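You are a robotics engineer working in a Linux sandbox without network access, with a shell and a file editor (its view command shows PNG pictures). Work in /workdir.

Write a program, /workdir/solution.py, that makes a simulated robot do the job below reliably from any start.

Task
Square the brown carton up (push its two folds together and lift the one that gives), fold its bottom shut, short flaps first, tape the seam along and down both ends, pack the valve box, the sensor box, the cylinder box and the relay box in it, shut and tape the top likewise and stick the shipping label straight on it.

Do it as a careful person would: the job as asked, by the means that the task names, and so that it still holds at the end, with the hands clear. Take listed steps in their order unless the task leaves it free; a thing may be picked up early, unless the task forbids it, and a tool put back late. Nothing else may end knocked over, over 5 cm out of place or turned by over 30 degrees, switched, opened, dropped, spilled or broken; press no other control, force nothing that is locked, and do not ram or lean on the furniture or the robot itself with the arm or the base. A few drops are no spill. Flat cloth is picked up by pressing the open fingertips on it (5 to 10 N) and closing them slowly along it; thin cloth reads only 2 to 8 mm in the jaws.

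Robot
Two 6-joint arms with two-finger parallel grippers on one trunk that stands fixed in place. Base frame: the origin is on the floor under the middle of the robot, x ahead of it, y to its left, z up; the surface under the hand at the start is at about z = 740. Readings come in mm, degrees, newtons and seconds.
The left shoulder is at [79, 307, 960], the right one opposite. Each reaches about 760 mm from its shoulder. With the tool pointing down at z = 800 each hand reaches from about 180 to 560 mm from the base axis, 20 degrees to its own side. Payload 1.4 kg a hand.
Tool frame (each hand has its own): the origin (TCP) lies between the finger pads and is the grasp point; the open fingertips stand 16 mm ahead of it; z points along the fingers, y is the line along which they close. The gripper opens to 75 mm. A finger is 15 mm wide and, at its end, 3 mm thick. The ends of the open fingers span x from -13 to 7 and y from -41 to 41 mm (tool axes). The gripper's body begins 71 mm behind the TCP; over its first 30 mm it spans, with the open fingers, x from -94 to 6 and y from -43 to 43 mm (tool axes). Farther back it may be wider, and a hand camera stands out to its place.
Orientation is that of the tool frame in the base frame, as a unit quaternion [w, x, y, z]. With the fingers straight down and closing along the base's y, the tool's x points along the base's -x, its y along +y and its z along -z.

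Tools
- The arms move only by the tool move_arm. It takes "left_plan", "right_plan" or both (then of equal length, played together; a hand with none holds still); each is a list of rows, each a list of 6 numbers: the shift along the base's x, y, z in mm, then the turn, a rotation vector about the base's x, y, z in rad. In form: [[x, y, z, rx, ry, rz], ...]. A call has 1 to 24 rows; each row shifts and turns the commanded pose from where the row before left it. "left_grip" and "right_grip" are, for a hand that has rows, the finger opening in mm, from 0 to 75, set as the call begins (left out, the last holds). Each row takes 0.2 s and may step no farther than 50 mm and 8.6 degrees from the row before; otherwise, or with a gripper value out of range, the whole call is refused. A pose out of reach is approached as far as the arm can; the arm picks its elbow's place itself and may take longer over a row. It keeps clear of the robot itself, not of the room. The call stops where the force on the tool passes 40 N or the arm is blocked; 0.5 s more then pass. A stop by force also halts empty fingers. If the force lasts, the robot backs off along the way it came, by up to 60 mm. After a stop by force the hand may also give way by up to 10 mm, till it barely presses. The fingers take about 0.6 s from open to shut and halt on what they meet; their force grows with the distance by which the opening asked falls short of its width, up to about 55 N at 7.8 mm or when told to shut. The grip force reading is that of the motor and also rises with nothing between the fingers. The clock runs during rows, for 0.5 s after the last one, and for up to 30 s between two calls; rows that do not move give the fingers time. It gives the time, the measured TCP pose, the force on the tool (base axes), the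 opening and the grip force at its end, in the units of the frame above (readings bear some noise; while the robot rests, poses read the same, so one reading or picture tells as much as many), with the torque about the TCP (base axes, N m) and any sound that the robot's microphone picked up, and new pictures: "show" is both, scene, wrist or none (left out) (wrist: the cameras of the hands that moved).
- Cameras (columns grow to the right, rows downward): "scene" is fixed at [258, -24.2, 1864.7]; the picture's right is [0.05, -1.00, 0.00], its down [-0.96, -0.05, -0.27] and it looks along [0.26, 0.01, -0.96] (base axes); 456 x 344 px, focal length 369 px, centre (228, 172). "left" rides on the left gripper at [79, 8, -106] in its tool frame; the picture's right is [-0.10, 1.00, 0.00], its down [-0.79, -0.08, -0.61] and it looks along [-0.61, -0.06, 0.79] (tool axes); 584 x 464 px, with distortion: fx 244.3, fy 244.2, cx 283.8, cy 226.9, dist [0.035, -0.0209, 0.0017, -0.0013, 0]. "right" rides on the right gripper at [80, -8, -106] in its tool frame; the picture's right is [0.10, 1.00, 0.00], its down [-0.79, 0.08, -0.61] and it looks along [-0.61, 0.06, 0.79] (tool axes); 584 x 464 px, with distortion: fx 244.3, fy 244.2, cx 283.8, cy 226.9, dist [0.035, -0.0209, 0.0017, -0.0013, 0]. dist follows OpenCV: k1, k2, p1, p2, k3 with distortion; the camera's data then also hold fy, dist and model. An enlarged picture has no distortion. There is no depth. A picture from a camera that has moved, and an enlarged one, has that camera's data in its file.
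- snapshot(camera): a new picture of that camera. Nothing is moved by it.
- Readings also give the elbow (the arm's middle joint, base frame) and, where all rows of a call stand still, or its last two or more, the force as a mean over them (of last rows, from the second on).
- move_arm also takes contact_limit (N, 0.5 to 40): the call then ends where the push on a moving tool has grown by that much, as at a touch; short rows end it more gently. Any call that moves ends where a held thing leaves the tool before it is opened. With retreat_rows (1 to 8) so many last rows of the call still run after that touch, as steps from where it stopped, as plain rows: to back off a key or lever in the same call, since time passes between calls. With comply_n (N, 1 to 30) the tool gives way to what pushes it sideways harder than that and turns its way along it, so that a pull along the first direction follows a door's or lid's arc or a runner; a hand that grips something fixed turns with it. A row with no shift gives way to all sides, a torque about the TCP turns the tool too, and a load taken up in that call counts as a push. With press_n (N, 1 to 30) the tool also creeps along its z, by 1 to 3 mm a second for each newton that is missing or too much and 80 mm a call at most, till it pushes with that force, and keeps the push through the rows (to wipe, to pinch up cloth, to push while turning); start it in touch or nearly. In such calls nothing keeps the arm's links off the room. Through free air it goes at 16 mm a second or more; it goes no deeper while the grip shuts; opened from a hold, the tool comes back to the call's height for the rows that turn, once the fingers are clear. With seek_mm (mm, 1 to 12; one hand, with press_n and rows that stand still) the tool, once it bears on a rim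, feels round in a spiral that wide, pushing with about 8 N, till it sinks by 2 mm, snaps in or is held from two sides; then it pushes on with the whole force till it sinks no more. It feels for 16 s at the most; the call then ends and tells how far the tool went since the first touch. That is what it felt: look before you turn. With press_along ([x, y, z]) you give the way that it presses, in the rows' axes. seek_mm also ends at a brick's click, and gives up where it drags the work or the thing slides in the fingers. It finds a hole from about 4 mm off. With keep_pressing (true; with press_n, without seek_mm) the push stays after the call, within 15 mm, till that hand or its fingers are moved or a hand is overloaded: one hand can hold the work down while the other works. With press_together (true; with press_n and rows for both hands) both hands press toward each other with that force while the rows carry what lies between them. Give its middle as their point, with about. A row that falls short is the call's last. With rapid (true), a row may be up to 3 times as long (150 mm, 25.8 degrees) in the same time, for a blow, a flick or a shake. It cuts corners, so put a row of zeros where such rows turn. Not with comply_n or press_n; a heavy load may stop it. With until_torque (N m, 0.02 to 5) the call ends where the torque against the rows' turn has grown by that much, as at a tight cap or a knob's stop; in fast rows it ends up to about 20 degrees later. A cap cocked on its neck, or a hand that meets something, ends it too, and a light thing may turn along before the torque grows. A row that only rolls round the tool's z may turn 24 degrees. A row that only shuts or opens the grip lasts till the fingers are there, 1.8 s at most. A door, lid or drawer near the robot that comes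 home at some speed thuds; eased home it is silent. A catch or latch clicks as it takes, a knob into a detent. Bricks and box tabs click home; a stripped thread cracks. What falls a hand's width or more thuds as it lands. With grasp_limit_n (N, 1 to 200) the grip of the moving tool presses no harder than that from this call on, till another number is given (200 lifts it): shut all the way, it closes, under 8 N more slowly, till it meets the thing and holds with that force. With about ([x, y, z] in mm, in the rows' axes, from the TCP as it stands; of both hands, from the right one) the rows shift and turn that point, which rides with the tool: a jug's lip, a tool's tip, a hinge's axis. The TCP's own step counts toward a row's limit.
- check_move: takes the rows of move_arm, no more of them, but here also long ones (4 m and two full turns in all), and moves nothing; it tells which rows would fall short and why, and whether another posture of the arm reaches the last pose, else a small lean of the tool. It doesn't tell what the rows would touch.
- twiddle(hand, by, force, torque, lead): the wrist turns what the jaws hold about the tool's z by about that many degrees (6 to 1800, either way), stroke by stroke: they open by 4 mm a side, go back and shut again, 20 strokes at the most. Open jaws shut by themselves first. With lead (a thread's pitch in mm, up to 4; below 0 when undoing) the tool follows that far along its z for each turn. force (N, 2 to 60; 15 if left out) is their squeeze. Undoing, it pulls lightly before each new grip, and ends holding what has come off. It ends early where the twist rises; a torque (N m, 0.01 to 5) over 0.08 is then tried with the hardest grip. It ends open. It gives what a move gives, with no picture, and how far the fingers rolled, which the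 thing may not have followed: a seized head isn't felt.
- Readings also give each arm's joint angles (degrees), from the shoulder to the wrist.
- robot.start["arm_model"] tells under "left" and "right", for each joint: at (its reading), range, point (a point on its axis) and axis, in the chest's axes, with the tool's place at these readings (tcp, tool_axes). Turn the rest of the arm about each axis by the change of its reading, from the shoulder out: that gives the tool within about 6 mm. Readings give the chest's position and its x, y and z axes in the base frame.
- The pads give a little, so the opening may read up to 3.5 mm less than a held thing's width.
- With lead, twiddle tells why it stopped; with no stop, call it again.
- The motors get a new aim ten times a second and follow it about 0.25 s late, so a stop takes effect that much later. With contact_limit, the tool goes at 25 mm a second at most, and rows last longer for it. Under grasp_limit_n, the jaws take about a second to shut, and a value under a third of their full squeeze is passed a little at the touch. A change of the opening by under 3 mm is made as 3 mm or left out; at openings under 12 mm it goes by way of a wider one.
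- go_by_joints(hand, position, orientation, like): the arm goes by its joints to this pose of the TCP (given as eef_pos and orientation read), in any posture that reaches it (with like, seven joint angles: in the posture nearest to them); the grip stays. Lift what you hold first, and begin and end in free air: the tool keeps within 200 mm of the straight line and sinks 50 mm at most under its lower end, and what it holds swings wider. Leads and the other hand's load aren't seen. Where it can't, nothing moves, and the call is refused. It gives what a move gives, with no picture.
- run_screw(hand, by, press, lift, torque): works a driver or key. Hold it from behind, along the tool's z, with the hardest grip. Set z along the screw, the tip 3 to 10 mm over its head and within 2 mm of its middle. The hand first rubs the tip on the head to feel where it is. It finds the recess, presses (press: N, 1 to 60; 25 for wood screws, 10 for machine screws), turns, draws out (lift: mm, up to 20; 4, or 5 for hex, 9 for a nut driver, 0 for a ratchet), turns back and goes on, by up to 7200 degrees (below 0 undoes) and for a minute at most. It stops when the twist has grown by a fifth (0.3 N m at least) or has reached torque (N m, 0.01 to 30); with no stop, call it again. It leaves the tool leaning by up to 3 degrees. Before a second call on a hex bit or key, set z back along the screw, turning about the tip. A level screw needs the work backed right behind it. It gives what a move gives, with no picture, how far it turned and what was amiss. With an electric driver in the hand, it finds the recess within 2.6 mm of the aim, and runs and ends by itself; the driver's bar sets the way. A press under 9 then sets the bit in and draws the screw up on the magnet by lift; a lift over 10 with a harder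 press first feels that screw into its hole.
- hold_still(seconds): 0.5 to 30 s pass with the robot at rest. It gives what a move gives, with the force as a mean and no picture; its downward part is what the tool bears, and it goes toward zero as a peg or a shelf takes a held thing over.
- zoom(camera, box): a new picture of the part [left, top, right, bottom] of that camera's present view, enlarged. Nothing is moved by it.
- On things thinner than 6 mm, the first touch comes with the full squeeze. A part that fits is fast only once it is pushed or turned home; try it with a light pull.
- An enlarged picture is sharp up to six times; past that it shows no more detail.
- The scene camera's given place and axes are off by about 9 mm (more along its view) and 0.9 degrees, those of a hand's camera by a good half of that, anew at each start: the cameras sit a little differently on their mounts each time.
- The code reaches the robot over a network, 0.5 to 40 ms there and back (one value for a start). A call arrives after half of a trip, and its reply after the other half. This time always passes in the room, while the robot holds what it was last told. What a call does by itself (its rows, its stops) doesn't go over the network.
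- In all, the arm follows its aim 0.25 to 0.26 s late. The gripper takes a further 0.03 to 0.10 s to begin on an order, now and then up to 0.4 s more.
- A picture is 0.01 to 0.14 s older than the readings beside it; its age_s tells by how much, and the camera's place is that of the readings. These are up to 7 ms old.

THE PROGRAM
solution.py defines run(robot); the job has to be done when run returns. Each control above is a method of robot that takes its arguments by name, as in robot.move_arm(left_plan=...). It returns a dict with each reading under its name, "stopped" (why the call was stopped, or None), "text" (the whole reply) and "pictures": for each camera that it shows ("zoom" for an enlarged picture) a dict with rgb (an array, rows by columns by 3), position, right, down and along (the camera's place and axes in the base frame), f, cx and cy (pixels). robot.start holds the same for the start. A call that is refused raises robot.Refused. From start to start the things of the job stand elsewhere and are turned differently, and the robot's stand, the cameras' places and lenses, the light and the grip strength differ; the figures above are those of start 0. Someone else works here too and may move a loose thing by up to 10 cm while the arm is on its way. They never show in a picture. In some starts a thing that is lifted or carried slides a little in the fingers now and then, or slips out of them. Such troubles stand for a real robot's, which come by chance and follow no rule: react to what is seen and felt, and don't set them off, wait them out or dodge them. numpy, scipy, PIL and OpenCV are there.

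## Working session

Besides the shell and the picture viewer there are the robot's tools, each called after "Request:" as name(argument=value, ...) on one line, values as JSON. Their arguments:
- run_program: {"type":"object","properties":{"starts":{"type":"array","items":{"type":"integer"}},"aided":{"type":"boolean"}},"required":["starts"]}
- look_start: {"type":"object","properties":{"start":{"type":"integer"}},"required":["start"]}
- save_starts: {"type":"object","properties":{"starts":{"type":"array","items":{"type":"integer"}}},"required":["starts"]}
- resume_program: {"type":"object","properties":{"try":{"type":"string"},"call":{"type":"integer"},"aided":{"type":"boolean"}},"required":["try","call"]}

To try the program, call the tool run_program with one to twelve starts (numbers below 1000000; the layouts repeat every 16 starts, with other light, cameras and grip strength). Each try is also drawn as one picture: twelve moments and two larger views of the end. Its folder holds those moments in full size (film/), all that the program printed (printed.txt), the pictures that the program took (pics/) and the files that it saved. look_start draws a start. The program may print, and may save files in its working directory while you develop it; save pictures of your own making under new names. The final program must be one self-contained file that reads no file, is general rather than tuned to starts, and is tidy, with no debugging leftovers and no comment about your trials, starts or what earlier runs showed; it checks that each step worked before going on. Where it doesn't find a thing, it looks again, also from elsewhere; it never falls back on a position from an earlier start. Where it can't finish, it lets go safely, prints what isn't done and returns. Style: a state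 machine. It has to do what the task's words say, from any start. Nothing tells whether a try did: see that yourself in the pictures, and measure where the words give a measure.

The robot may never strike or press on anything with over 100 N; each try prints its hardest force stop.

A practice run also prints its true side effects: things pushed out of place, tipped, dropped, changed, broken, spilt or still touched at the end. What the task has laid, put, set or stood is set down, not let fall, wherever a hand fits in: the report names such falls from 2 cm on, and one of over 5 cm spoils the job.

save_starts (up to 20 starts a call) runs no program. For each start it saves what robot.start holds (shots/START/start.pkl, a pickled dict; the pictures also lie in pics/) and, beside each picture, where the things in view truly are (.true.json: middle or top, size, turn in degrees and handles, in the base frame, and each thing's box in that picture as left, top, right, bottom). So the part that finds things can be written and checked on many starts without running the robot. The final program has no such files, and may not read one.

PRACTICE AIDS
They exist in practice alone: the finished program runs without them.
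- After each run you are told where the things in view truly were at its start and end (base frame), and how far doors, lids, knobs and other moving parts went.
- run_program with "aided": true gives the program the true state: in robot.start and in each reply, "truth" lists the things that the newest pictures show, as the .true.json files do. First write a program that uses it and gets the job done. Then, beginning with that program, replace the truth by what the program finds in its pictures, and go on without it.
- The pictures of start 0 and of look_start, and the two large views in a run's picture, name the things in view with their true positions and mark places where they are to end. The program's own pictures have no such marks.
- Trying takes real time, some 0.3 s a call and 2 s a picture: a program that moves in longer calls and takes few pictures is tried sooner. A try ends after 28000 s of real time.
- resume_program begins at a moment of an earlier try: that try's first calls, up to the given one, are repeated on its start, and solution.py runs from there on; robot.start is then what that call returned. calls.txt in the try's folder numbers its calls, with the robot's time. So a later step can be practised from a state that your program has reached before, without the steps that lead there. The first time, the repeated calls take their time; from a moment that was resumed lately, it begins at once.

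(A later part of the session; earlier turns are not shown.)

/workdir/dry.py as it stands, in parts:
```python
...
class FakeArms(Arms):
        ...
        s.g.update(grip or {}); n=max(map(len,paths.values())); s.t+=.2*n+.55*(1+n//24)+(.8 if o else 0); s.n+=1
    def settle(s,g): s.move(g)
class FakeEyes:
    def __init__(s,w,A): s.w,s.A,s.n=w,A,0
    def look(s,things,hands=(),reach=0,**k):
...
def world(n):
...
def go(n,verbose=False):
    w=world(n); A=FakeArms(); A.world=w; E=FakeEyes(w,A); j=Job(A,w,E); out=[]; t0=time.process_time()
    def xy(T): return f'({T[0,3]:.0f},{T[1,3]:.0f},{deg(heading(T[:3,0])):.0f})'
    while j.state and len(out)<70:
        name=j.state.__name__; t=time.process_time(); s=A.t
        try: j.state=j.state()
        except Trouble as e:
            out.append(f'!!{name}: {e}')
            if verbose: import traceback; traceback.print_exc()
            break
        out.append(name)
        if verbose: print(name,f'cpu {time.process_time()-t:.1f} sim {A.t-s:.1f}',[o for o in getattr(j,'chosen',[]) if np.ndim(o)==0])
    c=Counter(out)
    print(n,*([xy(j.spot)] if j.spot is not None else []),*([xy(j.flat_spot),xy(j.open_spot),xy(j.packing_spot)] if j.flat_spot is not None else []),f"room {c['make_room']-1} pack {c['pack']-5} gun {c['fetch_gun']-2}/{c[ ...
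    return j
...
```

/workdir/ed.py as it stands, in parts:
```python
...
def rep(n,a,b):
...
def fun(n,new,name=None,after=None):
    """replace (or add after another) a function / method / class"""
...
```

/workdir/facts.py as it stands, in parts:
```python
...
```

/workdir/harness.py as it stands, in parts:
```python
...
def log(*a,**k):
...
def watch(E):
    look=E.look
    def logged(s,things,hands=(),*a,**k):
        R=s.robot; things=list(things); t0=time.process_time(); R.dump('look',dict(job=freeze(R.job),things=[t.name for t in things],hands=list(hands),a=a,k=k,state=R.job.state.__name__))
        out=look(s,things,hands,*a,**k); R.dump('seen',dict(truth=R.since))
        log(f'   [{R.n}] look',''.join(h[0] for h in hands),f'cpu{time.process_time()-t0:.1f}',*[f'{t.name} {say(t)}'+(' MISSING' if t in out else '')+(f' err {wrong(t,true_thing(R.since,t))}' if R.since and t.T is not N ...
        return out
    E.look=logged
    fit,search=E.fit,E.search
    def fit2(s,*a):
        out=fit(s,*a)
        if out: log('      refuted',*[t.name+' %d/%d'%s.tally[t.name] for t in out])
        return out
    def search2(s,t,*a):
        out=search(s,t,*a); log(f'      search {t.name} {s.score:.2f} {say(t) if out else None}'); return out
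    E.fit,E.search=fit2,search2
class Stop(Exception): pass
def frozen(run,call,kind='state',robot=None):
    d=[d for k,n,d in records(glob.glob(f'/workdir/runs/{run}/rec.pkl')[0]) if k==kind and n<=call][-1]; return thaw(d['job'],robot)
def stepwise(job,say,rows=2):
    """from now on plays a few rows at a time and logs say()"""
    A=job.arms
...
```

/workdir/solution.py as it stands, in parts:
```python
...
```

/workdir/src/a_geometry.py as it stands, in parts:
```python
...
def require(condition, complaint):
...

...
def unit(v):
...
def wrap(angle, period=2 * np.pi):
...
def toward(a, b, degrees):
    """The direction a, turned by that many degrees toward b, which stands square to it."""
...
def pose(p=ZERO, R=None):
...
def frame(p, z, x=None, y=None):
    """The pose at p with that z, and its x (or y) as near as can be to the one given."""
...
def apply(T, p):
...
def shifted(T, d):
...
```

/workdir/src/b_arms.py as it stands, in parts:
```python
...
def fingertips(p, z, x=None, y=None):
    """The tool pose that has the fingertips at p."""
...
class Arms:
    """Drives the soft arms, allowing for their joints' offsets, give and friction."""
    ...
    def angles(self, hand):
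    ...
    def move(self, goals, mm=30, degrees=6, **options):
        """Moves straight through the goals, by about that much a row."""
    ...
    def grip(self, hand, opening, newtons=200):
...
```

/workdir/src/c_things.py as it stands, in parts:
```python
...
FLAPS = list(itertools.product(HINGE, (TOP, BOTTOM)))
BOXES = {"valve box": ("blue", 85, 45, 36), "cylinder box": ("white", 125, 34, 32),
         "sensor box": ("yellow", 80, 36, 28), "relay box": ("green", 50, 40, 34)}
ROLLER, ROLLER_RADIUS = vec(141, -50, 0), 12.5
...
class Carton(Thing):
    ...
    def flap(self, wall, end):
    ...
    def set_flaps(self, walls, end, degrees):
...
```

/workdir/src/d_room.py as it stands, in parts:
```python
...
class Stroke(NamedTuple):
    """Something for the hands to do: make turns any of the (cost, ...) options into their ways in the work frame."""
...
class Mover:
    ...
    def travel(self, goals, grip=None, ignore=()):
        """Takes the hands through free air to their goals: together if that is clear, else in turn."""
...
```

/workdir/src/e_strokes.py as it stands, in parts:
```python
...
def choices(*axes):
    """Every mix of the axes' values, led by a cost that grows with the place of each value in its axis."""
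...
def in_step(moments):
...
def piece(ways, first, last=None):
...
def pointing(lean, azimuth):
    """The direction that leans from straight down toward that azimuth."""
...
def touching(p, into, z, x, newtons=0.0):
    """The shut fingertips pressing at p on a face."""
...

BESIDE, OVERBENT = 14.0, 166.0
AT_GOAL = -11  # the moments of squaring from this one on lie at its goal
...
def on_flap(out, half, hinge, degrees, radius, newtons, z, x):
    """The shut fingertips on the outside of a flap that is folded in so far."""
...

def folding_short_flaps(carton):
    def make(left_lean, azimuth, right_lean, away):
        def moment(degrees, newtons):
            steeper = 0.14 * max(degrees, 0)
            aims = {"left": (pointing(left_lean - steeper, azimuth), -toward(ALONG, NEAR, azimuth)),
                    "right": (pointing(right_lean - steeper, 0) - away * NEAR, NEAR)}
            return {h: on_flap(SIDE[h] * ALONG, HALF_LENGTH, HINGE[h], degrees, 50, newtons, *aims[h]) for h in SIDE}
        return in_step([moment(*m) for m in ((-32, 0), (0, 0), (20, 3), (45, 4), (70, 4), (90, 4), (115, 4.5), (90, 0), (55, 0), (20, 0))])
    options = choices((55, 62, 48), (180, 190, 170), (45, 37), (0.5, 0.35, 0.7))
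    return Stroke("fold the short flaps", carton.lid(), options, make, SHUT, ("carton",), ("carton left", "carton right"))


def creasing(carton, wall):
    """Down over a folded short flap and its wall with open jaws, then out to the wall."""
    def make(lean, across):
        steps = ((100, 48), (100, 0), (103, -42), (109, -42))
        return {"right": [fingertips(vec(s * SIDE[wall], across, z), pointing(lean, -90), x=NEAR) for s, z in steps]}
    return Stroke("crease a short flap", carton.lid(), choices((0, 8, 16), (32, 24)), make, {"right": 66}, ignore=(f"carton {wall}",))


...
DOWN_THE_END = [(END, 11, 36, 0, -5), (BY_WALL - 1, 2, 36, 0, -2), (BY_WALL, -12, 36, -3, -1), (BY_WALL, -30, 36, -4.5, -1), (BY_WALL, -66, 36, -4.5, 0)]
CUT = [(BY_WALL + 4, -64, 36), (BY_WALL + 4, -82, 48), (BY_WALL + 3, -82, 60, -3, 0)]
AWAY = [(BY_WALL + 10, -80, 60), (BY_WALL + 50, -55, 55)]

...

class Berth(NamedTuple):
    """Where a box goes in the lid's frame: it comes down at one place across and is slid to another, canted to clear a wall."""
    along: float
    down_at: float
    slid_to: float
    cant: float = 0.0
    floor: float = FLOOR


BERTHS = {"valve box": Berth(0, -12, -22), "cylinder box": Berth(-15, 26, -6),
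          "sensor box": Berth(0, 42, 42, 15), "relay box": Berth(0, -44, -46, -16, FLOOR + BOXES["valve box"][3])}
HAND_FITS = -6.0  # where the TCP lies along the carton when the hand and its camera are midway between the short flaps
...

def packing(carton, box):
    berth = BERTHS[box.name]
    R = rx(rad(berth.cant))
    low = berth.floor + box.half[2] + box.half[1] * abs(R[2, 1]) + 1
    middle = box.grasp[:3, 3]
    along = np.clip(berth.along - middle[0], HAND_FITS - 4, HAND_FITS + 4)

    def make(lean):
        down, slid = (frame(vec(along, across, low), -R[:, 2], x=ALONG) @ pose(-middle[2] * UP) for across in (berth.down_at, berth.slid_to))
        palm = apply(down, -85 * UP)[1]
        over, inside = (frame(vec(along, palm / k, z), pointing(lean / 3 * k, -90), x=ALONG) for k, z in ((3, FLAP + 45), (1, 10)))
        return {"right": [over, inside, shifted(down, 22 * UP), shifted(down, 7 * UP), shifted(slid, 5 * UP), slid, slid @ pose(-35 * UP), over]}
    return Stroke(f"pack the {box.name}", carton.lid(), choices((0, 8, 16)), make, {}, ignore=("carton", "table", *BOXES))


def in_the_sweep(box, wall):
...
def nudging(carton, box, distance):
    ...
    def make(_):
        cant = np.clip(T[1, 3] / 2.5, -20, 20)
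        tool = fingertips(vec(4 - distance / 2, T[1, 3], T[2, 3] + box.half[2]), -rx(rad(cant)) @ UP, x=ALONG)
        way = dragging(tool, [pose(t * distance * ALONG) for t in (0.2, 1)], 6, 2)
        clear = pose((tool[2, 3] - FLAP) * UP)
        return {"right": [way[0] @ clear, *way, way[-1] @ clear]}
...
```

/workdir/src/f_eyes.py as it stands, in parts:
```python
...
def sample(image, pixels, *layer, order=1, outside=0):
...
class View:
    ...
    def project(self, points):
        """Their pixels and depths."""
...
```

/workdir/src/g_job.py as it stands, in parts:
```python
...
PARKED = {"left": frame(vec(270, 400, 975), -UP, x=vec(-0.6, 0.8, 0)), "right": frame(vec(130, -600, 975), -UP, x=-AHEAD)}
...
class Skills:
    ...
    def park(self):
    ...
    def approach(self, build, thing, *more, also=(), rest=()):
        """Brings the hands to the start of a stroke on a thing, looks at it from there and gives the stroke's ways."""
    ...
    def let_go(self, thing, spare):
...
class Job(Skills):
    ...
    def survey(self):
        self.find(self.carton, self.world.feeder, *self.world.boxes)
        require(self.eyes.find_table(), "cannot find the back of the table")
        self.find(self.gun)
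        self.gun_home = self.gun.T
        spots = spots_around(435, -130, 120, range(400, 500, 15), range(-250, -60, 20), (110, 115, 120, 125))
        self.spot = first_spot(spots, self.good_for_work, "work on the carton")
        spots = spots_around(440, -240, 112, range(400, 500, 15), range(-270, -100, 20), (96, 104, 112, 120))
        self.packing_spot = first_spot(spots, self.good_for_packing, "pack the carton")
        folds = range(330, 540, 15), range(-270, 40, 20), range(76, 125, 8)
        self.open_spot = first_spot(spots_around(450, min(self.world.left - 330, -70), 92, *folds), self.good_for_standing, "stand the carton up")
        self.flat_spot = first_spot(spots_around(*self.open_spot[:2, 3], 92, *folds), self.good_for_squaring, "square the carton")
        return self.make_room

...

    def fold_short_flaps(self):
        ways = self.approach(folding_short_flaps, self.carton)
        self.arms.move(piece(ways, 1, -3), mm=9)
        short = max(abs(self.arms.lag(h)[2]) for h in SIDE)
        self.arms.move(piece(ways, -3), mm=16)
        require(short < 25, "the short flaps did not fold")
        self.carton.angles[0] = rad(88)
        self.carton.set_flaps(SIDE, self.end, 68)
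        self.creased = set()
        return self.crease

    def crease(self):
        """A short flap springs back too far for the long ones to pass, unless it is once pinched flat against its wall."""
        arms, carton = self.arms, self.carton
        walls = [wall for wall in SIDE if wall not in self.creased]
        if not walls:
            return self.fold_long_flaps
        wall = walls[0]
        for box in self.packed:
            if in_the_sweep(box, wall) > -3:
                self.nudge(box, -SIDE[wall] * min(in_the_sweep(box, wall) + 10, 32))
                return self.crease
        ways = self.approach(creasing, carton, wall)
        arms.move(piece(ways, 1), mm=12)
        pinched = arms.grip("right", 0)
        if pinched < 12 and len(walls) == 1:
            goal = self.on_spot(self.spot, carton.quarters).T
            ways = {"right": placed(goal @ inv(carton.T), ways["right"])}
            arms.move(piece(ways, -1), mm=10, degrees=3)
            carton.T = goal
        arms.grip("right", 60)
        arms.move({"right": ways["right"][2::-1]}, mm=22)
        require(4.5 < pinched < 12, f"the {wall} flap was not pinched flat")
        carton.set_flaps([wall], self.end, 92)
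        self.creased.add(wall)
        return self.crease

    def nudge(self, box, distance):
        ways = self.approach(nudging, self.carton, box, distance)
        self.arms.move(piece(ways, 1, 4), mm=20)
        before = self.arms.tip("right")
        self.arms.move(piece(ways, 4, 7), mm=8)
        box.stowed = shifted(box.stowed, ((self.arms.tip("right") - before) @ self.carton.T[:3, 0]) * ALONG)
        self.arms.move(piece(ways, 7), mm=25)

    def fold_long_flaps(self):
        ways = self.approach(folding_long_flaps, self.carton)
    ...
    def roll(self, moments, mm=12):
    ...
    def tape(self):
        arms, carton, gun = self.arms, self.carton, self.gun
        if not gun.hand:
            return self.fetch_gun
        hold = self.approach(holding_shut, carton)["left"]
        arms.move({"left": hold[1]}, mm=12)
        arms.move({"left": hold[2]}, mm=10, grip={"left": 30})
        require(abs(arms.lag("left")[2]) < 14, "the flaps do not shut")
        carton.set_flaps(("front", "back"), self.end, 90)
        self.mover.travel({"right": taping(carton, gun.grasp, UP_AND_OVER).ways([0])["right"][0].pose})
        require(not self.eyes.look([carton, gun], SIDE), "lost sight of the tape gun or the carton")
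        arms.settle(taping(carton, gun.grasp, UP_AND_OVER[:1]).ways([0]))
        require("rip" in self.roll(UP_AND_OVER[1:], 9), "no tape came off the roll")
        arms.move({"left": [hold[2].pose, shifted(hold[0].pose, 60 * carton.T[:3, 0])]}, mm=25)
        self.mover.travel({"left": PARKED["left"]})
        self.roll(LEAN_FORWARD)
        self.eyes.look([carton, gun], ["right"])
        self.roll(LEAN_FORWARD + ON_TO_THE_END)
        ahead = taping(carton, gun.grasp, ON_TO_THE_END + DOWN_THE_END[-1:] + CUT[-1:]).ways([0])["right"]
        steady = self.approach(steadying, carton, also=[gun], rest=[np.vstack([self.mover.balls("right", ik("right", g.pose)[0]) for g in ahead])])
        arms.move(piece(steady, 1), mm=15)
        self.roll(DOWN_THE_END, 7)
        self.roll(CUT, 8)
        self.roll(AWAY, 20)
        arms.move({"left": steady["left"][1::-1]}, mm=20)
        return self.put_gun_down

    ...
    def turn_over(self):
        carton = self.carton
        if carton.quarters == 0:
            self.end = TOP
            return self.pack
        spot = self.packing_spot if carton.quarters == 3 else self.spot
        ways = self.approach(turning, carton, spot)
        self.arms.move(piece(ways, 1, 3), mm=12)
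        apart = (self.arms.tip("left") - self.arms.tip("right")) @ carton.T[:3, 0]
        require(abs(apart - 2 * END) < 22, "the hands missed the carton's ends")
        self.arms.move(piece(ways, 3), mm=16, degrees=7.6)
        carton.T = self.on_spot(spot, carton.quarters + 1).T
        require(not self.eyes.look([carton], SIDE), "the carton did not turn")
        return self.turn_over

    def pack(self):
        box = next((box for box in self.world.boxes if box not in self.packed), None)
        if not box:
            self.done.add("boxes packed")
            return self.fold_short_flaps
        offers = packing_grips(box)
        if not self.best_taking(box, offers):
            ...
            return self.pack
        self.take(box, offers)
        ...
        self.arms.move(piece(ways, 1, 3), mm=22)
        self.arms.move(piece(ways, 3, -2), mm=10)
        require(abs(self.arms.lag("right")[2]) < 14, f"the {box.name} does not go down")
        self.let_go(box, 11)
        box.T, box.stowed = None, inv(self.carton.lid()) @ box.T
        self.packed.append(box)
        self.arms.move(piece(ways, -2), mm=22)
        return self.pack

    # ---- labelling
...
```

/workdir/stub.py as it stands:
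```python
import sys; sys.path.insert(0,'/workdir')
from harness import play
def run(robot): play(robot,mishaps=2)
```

```bash
cd /workdir && cat > e1.py <<'EOF'
from ed import *
rep('e','14.0, 166.0','14.0, 172.0')
fun('e','''
def folding_short_flaps(carton):
    """Each hand in turn folds the flap on its side, while the other one backs the opposite wall."""
    def make(left_lean, azimuth, right_lean, away):
        def aim(hand, degrees):
            steeper = 0.14 * max(degrees, 0)
            return ((pointing(left_lean - steeper, azimuth), -toward(ALONG, NEAR, azimuth)) if hand == "left"
                    else (pointing(right_lean - steeper, 0) - away * NEAR, NEAR))

        def moment(hand, degrees, newtons):
            out = SIDE[hand] * ALONG
            fold = on_flap(out, HALF_LENGTH, HINGE[hand], degrees, 63, newtons, *aim(hand, degrees))
            back = touching(-(END + 20 * (degrees < 0)) * out - 20 * UP, out, *aim(OTHER[hand], 0), max(-fold.force @ out, 0))
            return {hand: fold._replace(force=fold.force - 0.2 * newtons * UP), OTHER[hand]: back}
        steps = ((-22, 0), (0, 0), (10, 4.5), (35, 5.5), (60, 5.5), (88, 5.5), (112, 5.5), (90, 0), (55, 0), (20, 0), (-22, 0))
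        return in_step([moment(hand, *step) for hand in SIDE for step in steps])
    options = choices((55, 62, 48), (180, 190, 170), (45, 37), (0.5, 0.35, 0.7))
    return Stroke("fold the short flaps", carton.lid(), options, make, SHUT, ("carton",), ("carton left", "carton right"))
''')
rep('e','''CUT = [(BY_WALL + 4, -64, 36), (BY_WALL + 4, -82, 48), (BY_WALL + 3, -82, 60, -3, 0)]
AWAY = [(BY_WALL + 10, -80, 60), (BY_WALL + 50, -55, 55)]''','''CUT = [(BY_WALL, -65, 58, -4.5, 0)]
AWAY = [(BY_WALL + 10, -63, 58), (BY_WALL + 55, -45, 55), (BY_WALL + 70, 45, 50)]''')
fun('e','''
class Berth(NamedTuple):
    """Where a box goes in the lid's frame: it comes down at the first place across and is slid through the others."""
    along: float
    across: tuple
    floor: float = FLOOR
''')
rep('e','''BERTHS = {"valve box": Berth(0, -12, -22), "cylinder box": Berth(-15, 26, -6),
          "sensor box": Berth(0, 42, 42, 15), "relay box": Berth(0, -44, -46, -16, FLOOR + BOXES["valve box"][3])}''',
'''# The hand cannot reach the floor by the near wall, so the sensor box shoves the valve box there.
BERTHS = {"valve box": Berth(0, (12, 19)), "sensor box": Berth(0, (-42, 9, -48)),
          "cylinder box": Berth(-15, (-3,)), "relay box": Berth(0, (-40, -47), FLOOR + BOXES["sensor box"][3])}''')
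fun('e','''
def reaching_in(across):
    """The way to point at that place on the floor, with the palm clear of the far wall and the wrist of the far flap."""
    return pointing(np.interp(across, (-48, -20, 19), (15, 8, 5)), -90)
''',after='packing_grips')
fun('e','''
def packing(carton, box):
    berth, middle = BERTHS[box.name], box.grasp[:3, 3]
    along = np.clip(berth.along - middle[0], HAND_FITS - 4, HAND_FITS + 4)

    def at(across, lift):
        z = reaching_in(across)
        return frame(vec(along, across, berth.floor + box.half[2] - box.half[1] * z[1] + lift), z, x=ALONG) @ pose(-middle[2] * UP)

    def make(lean):
        over, inside = (frame(vec(along, across, z), pointing(lean + 4, -90), x=ALONG) for across, z in ((0, FLAP + 45), (berth.across[0] / 2, 10)))
        down = at(berth.across[-1], 1)
        return {"right": [over, inside, at(berth.across[0], 38), *(at(across, 8) for across in berth.across), down, down @ pose(-35 * UP), inside, over]}
    return Stroke(f"pack the {box.name}", carton.lid(), choices((0, 8)), make, {}, ignore=("carton", "table", *BOXES))
''')
rep('e','''        cant = np.clip(T[1, 3] / 2.5, -20, 20)
        tool = fingertips(vec(4 - distance / 2, T[1, 3], T[2, 3] + box.half[2]), -rx(rad(cant)) @ UP, x=ALONG)''',
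'''        tool = fingertips(vec(4 - distance / 2, T[1, 3], T[2, 3] + box.half[2]), pointing(T[1, 3] / 4, 90), x=ALONG)''')
rep('c','''BOXES = {"valve box": ("blue", 85, 45, 36), "cylinder box": ("white", 125, 34, 32),
         "sensor box": ("yellow", 80, 36, 28), "relay box": ("green", 50, 40, 34)}''','''BOXES = {"valve box": ("blue", 85, 45, 36), "sensor box": ("yellow", 80, 36, 28),
         "cylinder box": ("white", 125, 34, 32), "relay box": ("green", 50, 40, 34)}''')
fun('f','''
    def find_packed(self, box):
        """Finds a packed box's top in the last picture, near where it was put; tells whether it is there."""
        def cover(places):
            tops = apply(box.stowed, np.array([vec(*xy, 1) for xy in places]) * box.half)
            pixels = self.latest.project(apply(self.world.carton.lid(), shifts[:, None] + tops))[0]
            return np.minimum(sample(self.latest.maps, pixels, COLOURS.index(box.colour)), 1).mean(1)
        shifts = np.array([[a, b, 0] for a in range(-40, 41, 2) for b in range(-44, 45, 2)])
        inside = cover(itertools.product(np.linspace(-0.95, 0.95, 14), np.linspace(-0.9, 0.9, 6)))
        best = (inside - cover(itertools.product((-1.12, -1.05, 1.05, 1.12), (-0.5, 0.5))) / 3 - norm(shifts, axis=1) / 1000).argmax()
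        if inside[best] > 0.4:
            box.stowed = shifted(box.stowed, shifts[best])
        return inside[best] > 0.4
''',after='find_table')
fun('g','''
    def fold_short_flaps(self):
        arms, carton = self.arms, self.carton
        ways = self.approach(folding_short_flaps, carton)
        for hand, pressing in (("left", piece(ways, 1, 7)), ("right", piece(ways, 7, -4))):
            arms.move(pressing, mm=10)
            require(arms.lag(hand) @ unit(arms.goal[hand].force) < 16, f"the {hand} flap did not fold")
            carton.set_flaps([hand], self.end, max(carton.flap(hand, self.end), 58))
        arms.move(piece(ways, -4), mm=16)
        carton.angles[0] = rad(89)
        self.eyes.look([carton])
        return self.crease
''')
rep('g','''        require(4.5 < pinched < 12, f"the {wall} flap was not pinched flat")
''','''        if pinched < 4.5:
            self.state = self.fold_short_flaps
        require(4.5 < pinched < 12, f"the {wall} flap was not pinched flat")
''')
rep('g','''        if pinched < 12 and len(walls) == 1:''','''        if 4.5 < pinched < 12 and len(walls) == 1:''')
rep('g','''            self.end = TOP
''','''            self.end, self.creased = TOP, set()
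''')
rep('g','''        self.arms.move(piece(ways, 3, -2), mm=10)
        require(abs(self.arms.lag("right")[2]) < 14, f"the {box.name} does not go down")
        self.let_go(box, 11)
        box.T, box.stowed = None, inv(self.carton.lid()) @ box.T
        self.packed.append(box)
        self.arms.move(piece(ways, -2), mm=22)
        return self.pack
''','''        self.arms.move(piece(ways, 3, -3), mm=10)
        require(abs(self.arms.lag("right")[2]) < 14, f"the {box.name} does not go down")
        self.let_go(box, 10)
        box.T, box.stowed = None, inv(self.carton.lid()) @ pose(box.p, rz(box.yaw))
        box.stowed[2, 3] = BERTHS[box.name].floor + box.height
        self.packed.append(box)
        self.arms.move(piece(ways, -3), mm=22)
        self.look_inside()
        return self.pack

    def look_inside(self):
        """Sees where the packed boxes lie; one that shows outside the carton instead is packed again."""
        self.park()
        require(not self.eyes.look([self.carton]), "the carton is not where it was")
        for box in [box for box in self.packed if not self.eyes.find_packed(box)]:
            if self.eyes.look([box], everywhere=True) or norm(box.p - self.carton.p) < 110:
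                box.T = None
            else:
                self.packed.remove(box)
''')
rep('g','''        self.arms.move(piece(ways, 7), mm=25)
''','''        self.arms.move(piece(ways, 7), mm=25)
        self.look_inside()
''')
rep('g','''        self.roll(CUT, 8)
        self.roll(AWAY, 20)
        arms.move({"left": steady["left"][1::-1]}, mm=20)
''','''        self.roll(CUT, 8)
        self.roll(AWAY, 20)
        arms.move({"left": steady["left"][1::-1]}, mm=20)
''')
rep('g','ON_TO_THE_END + DOWN_THE_END[-1:] + CUT[-1:]','ON_TO_THE_END + DOWN_THE_END[-1:] + CUT + AWAY[1:]')
rep('dry.py',"getattr(j,'chosen',[])","(j.chosen or [])")
rep('harness.py','''    E.fit,E.search=fit2,search2
''','''    E.fit,E.search=fit2,search2
    fp=E.find_packed
    def fp2(s,b):
        out=fp(s,b); t=s.robot.truth.get(b.name); log(f'      packed {b.name} {out} {b.stowed[:3,3].round()}',t and f"true {apply(inv(s.world.carton.lid()),t['centre']).round()} y{wrap(t['yaw']-deg(s.world.carton.yaw),180):.0f} tilt{t['tilt']}"); return out
    E.find_packed=fp2
''')
EOF
python3 e1.py; cp stub.py solution.py; export OMP_NUM_THREADS=1; time python3 dry.py
```

```text
1 (430,-130,120) (450,-70,92) (450,-70,92) (445,-250,112) room 3 pack 4 gun -1/-1 sim 447 calls 204 pics 90 cpu 11 !!fold_long_flaps: no clear way to fold the long flaps
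0 (430,-130,120) (450,-70,92) (450,-70,92) (445,-250,112) room 4 pack 4 gun 0/-1 sim 481 calls 222 pics 94 cpu 11 !!fold_long_flaps: no clear way to fold the long flaps
2 (430,-130,120) (450,-70,92) (450,-70,92) (445,-250,112) room 2 pack 4 gun -1/-1 sim 431 calls 195 pics 88 cpu 11 !!fold_long_flaps: no clear way to fold the long flaps
3 (430,-130,120) (405,-10,92) (450,-90,84) (430,-210,120) room 1 pack 2 gun 0/0 sim 526 calls 214 pics 104 cpu 18 stick_label
4 (415,-170,120) (375,-170,92) (375,-170,108) (445,-250,112) room 3 pack 3 gun 0/-1 sim 463 calls 204 pics 90 cpu 12 !!fold_long_flaps: no clear way to fold the long flaps
6 (415,-170,120) (375,-110,92) (375,-110,92) (445,-250,112) room 4 pack 3 gun -1/-1 sim 451 calls 205 pics 90 cpu 10 !!fold_long_flaps: no clear way to fold the long flaps
7 (460,-130,120) (450,-130,92) (450,-130,92) (460,-250,112) room 2 pack -5 gun 0/-1 sim 181 calls 76 pics 36 cpu 3 !!tape: no clear way to steady the carton
5 (430,-130,120) (435,-50,84) (450,-110,92) (430,-170,112) room 1 pack 3 gun 0/-1 sim 467 calls 197 pics 96 cpu 21 !!tape: no clear way to steady the carton
8 (430,-130,120) (450,-70,92) (450,-70,92) (445,-250,112) room 4 pack 4 gun -1/-1 sim 459 calls 213 pics 92 cpu 12 !!fold_long_flaps: no clear way to fold the long flaps
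9 (430,-130,120) (435,-70,92) (435,-70,92) (445,-250,112) room 4 pack 3 gun -1/-1 sim 459 calls 205 pics 90 cpu 10 !!fold_long_flaps: no clear way to fold the long flaps
10 (445,-130,120) (450,-70,92) (450,-70,92) (445,-250,112) room 4 pack 4 gun 0/-1 sim 466 calls 222 pics 94 cpu 11 !!fold_long_flaps: no clear way to fold the long flaps
11 (430,-130,120) (330,-110,92) (375,-150,92) (460,-230,112) room 2 pack 3 gun -1/-1 sim 444 calls 187 pics 86 cpu 16 !!fold_long_flaps: no clear way to fold the long flaps
12 (415,-190,120) (375,-210,92) (375,-210,92) (415,-250,112) room 3 pack 4 gun -1/-1 sim 464 calls 204 pics 90 cpu 14 !!fold_long_flaps: no clear way to fold the long flaps
14 (430,-130,120) (420,-70,92) (420,-70,92) (445,-250,112) room 2 pack 3 gun -1/-1 sim 418 calls 186 pics 86 cpu 8 !!fold_long_flaps: no clear way to fold the long flaps
13 (430,-130,120) (450,-70,92) (450,-70,92) (445,-230,112) room 3 pack 4 gun -1/-1 sim 445 calls 206 pics 90 cpu 14 !!fold_long_flaps: no clear way to fold the long flaps
15 (430,-130,120) (420,-70,92) (420,-70,92) (445,-250,112) room 3 pack 4 gun -1/-1 sim 452 calls 204 pics 90 cpu 10 !!fold_long_flaps: no clear way to fold the long flaps
real	1m41.241s
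user	3m11.101s
sys	0m0.137s
```

```bash
cd /workdir && cat > e1.py <<'EOF'
from ed import *
rep('g','CUT + AWAY[1:]','CUT + AWAY')
rep('e','''(BY_WALL + 55, -45, 55), (BY_WALL + 70, 45, 50)]''','''(BY_WALL + 45, -50, 55)]
OFF = [(BY_WALL + 70, 45, 50)]''')
rep('g','''        self.roll(CUT, 8)
        self.roll(AWAY, 20)
        arms.move({"left": steady["left"][1::-1]}, mm=20)
''','''        self.roll(CUT + AWAY, 12)
        arms.move({"left": steady["left"][1::-1]}, mm=20)
        self.mover.travel({"left": PARKED["left"]})
        self.roll(OFF, 25)
''')
rep('dry.py',"    def settle(s,g): s.move(g)\n","    def settle(s,g): s.move(g)\n    def grip(s,*a): return Arms.grip(s,*a) or 6\n")
EOF
python3 e1.py; export OMP_NUM_THREADS=1; (python3 dry.py > v/dry.txt 2>&1 &)
```

```text
(no output)
```

Request:
run_program(starts=[1,9,5,3], aided=true)

```text
start 1: the program ran to its end; ended at 83 s after 49 calls; force stops 1, the hardest at 40 N; side effects: none; picture: runs/059_start1/film.png
truly, at the start (base frame, mm): brown carton middle [520.0, -205.0, 742.0], turned -90.0 degrees; valve box middle [457.0, 202.0, 758.0], turned -145.0 degrees; brown carton inside top [475.0, -205.0, 818.0], turned -90.0 degrees; sensor box middle [409.0, 15.0, 754.0], turned -85.0 degrees; cylinder box middle [610.0, 170.0, 756.0], turned 90.0 degrees; relay box middle [574.0, -47.0, 757.0], turned 66.0 degrees; shipping label middle [665.0, 10.0, 815.0], turned -90.0 degrees; brown carton front bottom flap middle [431.0, -205.0, 742.0], turned to 0.0 degrees (shut 90.0, open 0.0); brown carton back bottom flap middle [431.0, -355.0, 751.0], turned to 0.0 degrees (shut 90.0, open 0.0); brown carton left bottom flap middle [435.0, -170.0, 748.0], turned to 0.0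 degrees (shut 90.0, open 0.0); brown carton back wall middle [520.0, -355.0, 751.0], turned to 178.0 degrees (shut 90.0, open 0.0); brown carton left wall middle [520.0, -170.0, 748.0], turned to 2.0 degrees (shut 90.0, open 0.0); brown carton front top flap middle [609.0, -205.0, 742.0], turned to 0.0 degrees (shut 90.0, open 0.0); brown carton left top flap middle [605.0, -170.0, 748.0], turned to 0.0 degrees (shut 90.0, open 0.0); brown carton back top flap middle [609.0, -355.0, 751.0], turned to 0.0 degrees (shut 90.0, open 0.0)
truly, at the end (base frame, mm): brown carton middle [453.0, -82.0, 742.0], turned -89.0 degrees; valve box middle [457.0, 202.0, 758.0], turned -145.0 degrees; brown carton inside top [409.0, -82.0, 818.0], turned -89.0 degrees; sensor box middle [518.0, 139.0, 754.0], turned 31.0 degrees; cylinder box middle [610.0, 170.0, 756.0], turned 90.0 degrees; relay box middle [401.0, 261.0, 757.0], turned 60.0 degrees; shipping label middle [665.0, 10.0, 815.0], turned -90.0 degrees; brown carton left bottom flap middle [367.0, 26.0, 819.0], turned to 0.0 degrees (shut 90.0, open 0.0); brown carton left wall middle [452.0, 27.0, 819.0], turned to 87.4 degrees (shut 90.0, open 0.0)
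truly, parts that move: brown carton front bottom flap turns from 90 (shut) to 0 (open) degrees: 0 at the start, 0 to 0.7 on the way, 0.6 at the end; brown carton back bottom flap turns from 90 (shut) to 0 (open) degrees: 0 at the start, 0 to 0.1 on the way, 0.1 at the end; brown carton left bottom flap turns from 90 (shut) to 0 (open) degrees: 0 at the start, 0 to 0 on the way, 0 at the end; brown carton back wall turns from 90 (shut) to 0 (open) degrees: 178 at the start, 45 to 178 on the way, 82 at the end; brown carton left wall turns from 90 (shut) to 0 (open) degrees: 2 at the start, 2 to 135 on the way, 87.4 at the end; brown carton front top flap turns from 90 (shut) to 0 (open) degrees: 0 at the start, 0 to 0.2 on the way, 0.2 at the end; brown carton left top flap turns from 90 (shut) to 0 (open) degrees: 0 at the start, 0 to 1.2 on the way, 0.9 at the end; brown carton back top flap turns from 90 (shut) to 0 (open) degrees: 0 at the start, -0.4 to 0 on the way, -0.2 at the end
square: the arm was stopped (stopped in row 7 (right hand): the force on the tool passed its limit at 40 N (the readings are from after the stop); the commanded pose is now the measured one)
square: no clear way to square the carton

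start 9: the program ran to its end; ended at 232 s after 137 calls; force stops 0; side effects: none; picture: runs/059_start9/film.png
truly, at the start (base frame, mm): brown carton middle [477.0, -153.0, 742.0], turned -82.0 degrees; valve box middle [434.0, 100.0, 758.0], turned -24.0 degrees; brown carton inside top [433.0, -159.0, 818.0], turned -82.0 degrees; sensor box middle [338.0, -15.0, 754.0], turned 172.0 degrees; cylinder box middle [312.0, 83.0, 756.0], turned 41.0 degrees; relay box middle [551.0, 118.0, 757.0], turned -96.0 degrees; shipping label middle [624.0, 10.0, 815.0], turned -102.0 degrees; brown carton front bottom flap middle [389.0, -165.0, 742.0], turned to 0.0 degrees (shut 90.0, open 0.0); brown carton left bottom flap middle [388.0, -130.0, 748.0], turned to 0.0 degrees (shut 90.0, open 0.0); brown carton back bottom flap middle [410.0, -314.0, 751.0], turned to 0.0 degrees (shut 90.0, open 0.0); brown carton left wall middle [472.0, -118.0, 748.0], turned to 2.0 degrees (shut 90.0, open 0.0); brown carton back wall middle [498.0, -302.0, 751.0], turned to 178.0 degrees (shut 90.0, open 0.0); brown carton front top flap middle [565.0, -141.0, 742.0], turned to 0.0 degrees (shut 90.0, open 0.0); brown carton left top flap middle [556.0, -107.0, 748.0], turned to 0.0 degrees (shut 90.0, open 0.0); brown carton back top flap middle [586.0, -289.0, 751.0], turned to 0.0 degrees (shut 90.0, open 0.0); label feeder middle [655.0, 3.0, 777.0], turned -102.0 degrees
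truly, at the end (base frame, mm): brown carton middle [351.0, -185.0, 866.0], turned -60.0 degrees; valve box middle [432.0, 135.0, 758.0], turned 0.0 degrees; brown carton inside top [418.0, -147.0, 911.0], turned -60.0 degrees; sensor box middle [281.0, 168.0, 754.0], turned 60.0 degrees; cylinder box middle [403.0, 226.0, 756.0], turned 179.0 degrees; relay box middle [551.0, 118.0, 757.0], turned -96.0 degrees; shipping label middle [624.0, 10.0, 815.0], turned -102.0 degrees; red tape gun middle [483.0, -574.0, 769.0], turned 19.0 degrees
truly, parts that move: brown carton front bottom flap turns from 90 (shut) to 0 (open) degrees: 0 at the start, -1.5 to 90.3 on the way, 46.9 at the end; brown carton left bottom flap turns from 90 (shut) to 0 (open) degrees: 0 at the start, 0 to 172 on the way, 91.2 at the end; brown carton back bottom flap turns from 90 (shut) to 0 (open) degrees: 0 at the start, -9.8 to 22.1 on the way, 7.6 at the end; brown carton left wall turns from 90 (shut) to 0 (open) degrees: 2 at the start, 2 to 135 on the way, 87.4 at the end; brown carton back wall turns from 90 (shut) to 0 (open) degrees: 178 at the start, 45 to 178 on the way, 92.6 at the end; brown carton front top flap turns from 90 (shut) to 0 (open) degrees: 0 at the start, 0 to 12 on the way, 2.4 at the end; brown carton left top flap turns from 90 (shut) to 0 (open) degrees: 0 at the start, 0 to 1.2 on the way, 0.4 at the end; brown carton back top flap turns from 90 (shut) to 0 (open) degrees: 0 at the start, -3.2 to 0.3 on the way, -1.5 at the end
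tape: no tape came off the roll
tape: the arm was stopped (stopped in row 5 (left hand): the held thing left the tool; the commanded pose is now the measured one)

start 5: the program ran to its end; ended at 204 s after 113 calls; force stops 0; side effects: pk gun is still touched; picture: runs/059_start5/film.png
truly, at the start (base frame, mm): brown carton middle [420.0, -105.0, 742.0], turned -90.0 degrees; valve box middle [462.0, 112.0, 758.0], turned 30.0 degrees; brown carton inside top [375.0, -105.0, 818.0], turned -90.0 degrees; sensor box middle [295.0, 196.0, 754.0], turned 174.0 degrees; cylinder box middle [303.0, 260.0, 756.0], turned 0.0 degrees; relay box middle [389.0, 335.0, 757.0], turned -121.0 degrees; shipping label middle [565.0, 110.0, 815.0], turned -90.0 degrees; brown carton left bottom flap middle [335.0, -70.0, 748.0], turned to 0.0 degrees (shut 90.0, open 0.0); brown carton front bottom flap middle [331.0, -105.0, 742.0], turned to 0.0 degrees (shut 90.0, open 0.0); brown carton left wall middle [420.0, -70.0, 748.0], turned to 2.0 degrees (shut 90.0, open 0.0); brown carton back bottom flap middle [331.0, -255.0, 751.0], turned to 0.0 degrees (shut 90.0, open 0.0); brown carton left top flap middle [505.0, -70.0, 748.0], turned to 0.0 degrees (shut 90.0, open 0.0); brown carton front top flap middle [509.0, -105.0, 742.0], turned to 0.0 degrees (shut 90.0, open 0.0); brown carton back wall middle [420.0, -255.0, 751.0], turned to 178.0 degrees (shut 90.0, open 0.0); label feeder middle [596.0, 110.0, 777.0], turned -90.0 degrees; brown carton back top flap middle [509.0, -255.0, 751.0], turned to 0.0 degrees (shut 90.0, open 0.0)
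truly, at the end (base frame, mm): brown carton middle [358.0, -156.0, 866.0], turned -56.0 degrees; valve box middle [462.0, 112.0, 758.0], turned 30.0 degrees; brown carton inside top [421.0, -113.0, 911.0], turned -56.0 degrees; sensor box middle [295.0, 196.0, 754.0], turned 174.0 degrees; cylinder box middle [303.0, 260.0, 756.0], turned 0.0 degrees; relay box middle [389.0, 335.0, 757.0], turned -121.0 degrees; shipping label middle [565.0, 110.0, 815.0], turned -90.0 degrees; red tape gun middle [160.0, 146.0, 1087.0], turned -54.0 degrees; brown carton left wall middle [360.0, -23.0, 866.0], turned to 87.4 degrees (shut 90.0, open 0.0); brown carton left bottom flap middle [380.0, -55.0, 911.0], turned to 92.7 degrees (shut 90.0, open 0.0)
truly, parts that move: brown carton left bottom flap turns from 90 (shut) to 0 (open) degrees: 0 at the start, 0 to 172 on the way, 92.7 at the end; brown carton front bottom flap turns from 90 (shut) to 0 (open) degrees: 0 at the start, -1.5 to 90.4 on the way, 90.4 at the end; brown carton left wall turns from 90 (shut) to 0 (open) degrees: 2 at the start, 2 to 133.1 on the way, 87.4 at the end; brown carton back bottom flap turns from 90 (shut) to 0 (open) degrees: 0 at the start, -5.5 to 90.5 on the way, 90.3 at the end; brown carton left top flap turns from 90 (shut) to 0 (open) degrees: 0 at the start, 0 to 0.2 on the way, 0.1 at the end; brown carton front top flap turns from 90 (shut) to 0 (open) degrees: 0 at the start, 0 to 2.3 on the way, 1.4 at the end; brown carton back wall turns from 90 (shut) to 0 (open) degrees: 178 at the start, 46.9 to 178 on the way, 92.6 at the end; brown carton back top flap turns from 90 (shut) to 0 (open) degrees: 0 at the start, -0.4 to 1.4 on the way, 1.4 at the end
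put_gun_down: the arm was stopped (out of reach)
put_gun_down: the arm was stopped (out of reach)
put_gun_down: the arm was stopped (out of reach)
put_gun_down: the arm was stopped (out of reach)
put_gun_down: the arm was stopped (out of reach)
put_gun_down: the arm was stopped (out of reach)
put_gun_down: the arm was stopped (out of reach)
not done: bottom taped, boxes packed, top shut, top taped, tape gun put back, label stuck on

start 3: the program ran to its end; ended at 123 s after 69 calls; force stops 0; side effects: none; picture: runs/059_start3/film.png
truly, at the start (base frame, mm): brown carton middle [312.0, -94.0, 742.0], turned -59.0 degrees; valve box middle [440.0, 136.0, 758.0], turned -11.0 degrees; brown carton inside top [274.0, -116.0, 818.0], turned -59.0 degrees; sensor box middle [572.0, 311.0, 754.0], turned 60.0 degrees; cylinder box middle [297.0, 167.0, 756.0], turned 171.0 degrees; relay box middle [479.0, 249.0, 757.0], turned 60.0 degrees; shipping label middle [566.0, 118.0, 815.0], turned -93.0 degrees; brown carton left wall middle [294.0, -63.0, 748.0], turned to 2.0 degrees (shut 90.0, open 0.0); brown carton left top flap middle [367.0, -20.0, 748.0], turned to 0.0 degrees (shut 90.0, open 0.0); brown carton left bottom flap middle [221.0, -106.0, 748.0], turned to 0.0 degrees (shut 90.0, open 0.0); brown carton front top flap middle [389.0, -48.0, 742.0], turned to 0.0 degrees (shut 90.0, open 0.0); brown carton front bottom flap middle [236.0, -139.0, 742.0], turned to 0.0 degrees (shut 90.0, open 0.0); brown carton back wall middle [388.0, -223.0, 751.0], turned to 178.0 degrees (shut 90.0, open 0.0); brown carton back top flap middle [465.0, -177.0, 751.0], turned to 0.0 degrees (shut 90.0, open 0.0); brown carton back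 bottom flap middle [312.0, -268.0, 751.0], turned to 0.0 degrees (shut 90.0, open 0.0); label feeder middle [597.0, 117.0, 777.0], turned -93.0 degrees
truly, at the end (base frame, mm): brown carton middle [403.0, -121.0, 742.0], turned -80.0 degrees; valve box middle [440.0, 136.0, 758.0], turned -11.0 degrees; brown carton inside top [360.0, -129.0, 818.0], turned -80.0 degrees; sensor box middle [572.0, 311.0, 754.0], turned 60.0 degrees; cylinder box middle [297.0, 167.0, 756.0], turned 171.0 degrees; relay box middle [479.0, 249.0, 757.0], turned 60.0 degrees; shipping label middle [566.0, 118.0, 815.0], turned -93.0 degrees; red tape gun middle [419.0, -496.0, 769.0], turned 10.0 degrees; brown carton right bottom flap middle [353.0, -318.0, 744.0], turned to 0.0 degrees (shut 90.0, open 0.0); brown carton back bottom flap middle [343.0, -284.0, 751.0], turned to 0.0 degrees (shut 90.0, open 0.0)
truly, parts that move: brown carton left wall turns from 90 (shut) to 0 (open) degrees: 2 at the start, 2 to 2 on the way, 2 at the end; brown carton left top flap turns from 90 (shut) to 0 (open) degrees: 0 at the start, 0 to 0 on the way, 0 at the end; brown carton left bottom flap turns from 90 (shut) to 0 (open) degrees: 0 at the start, 0 to 0 on the way, 0 at the end; brown carton front top flap turns from 90 (shut) to 0 (open) degrees: 0 at the start, 0 to 0.1 on the way, 0.1 at the end; brown carton front bottom flap turns from 90 (shut) to 0 (open) degrees: 0 at the start, 0 to 0.1 on the way, 0.1 at the end; brown carton back wall turns from 90 (shut) to 0 (open) degrees: 178 at the start, 178 to 178 on the way, 178 at the end; brown carton back top flap turns from 90 (shut) to 0 (open) degrees: 0 at the start, 0 to 0 on the way, 0 at the end; brown carton back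 bottom flap turns from 90 (shut) to 0 (open) degrees: 0 at the start, 0 to 0 on the way, 0 at the end
not done: carton squared, bottom shut, bottom taped, boxes packed, top shut, top taped, tape gun put back, label stuck on
```

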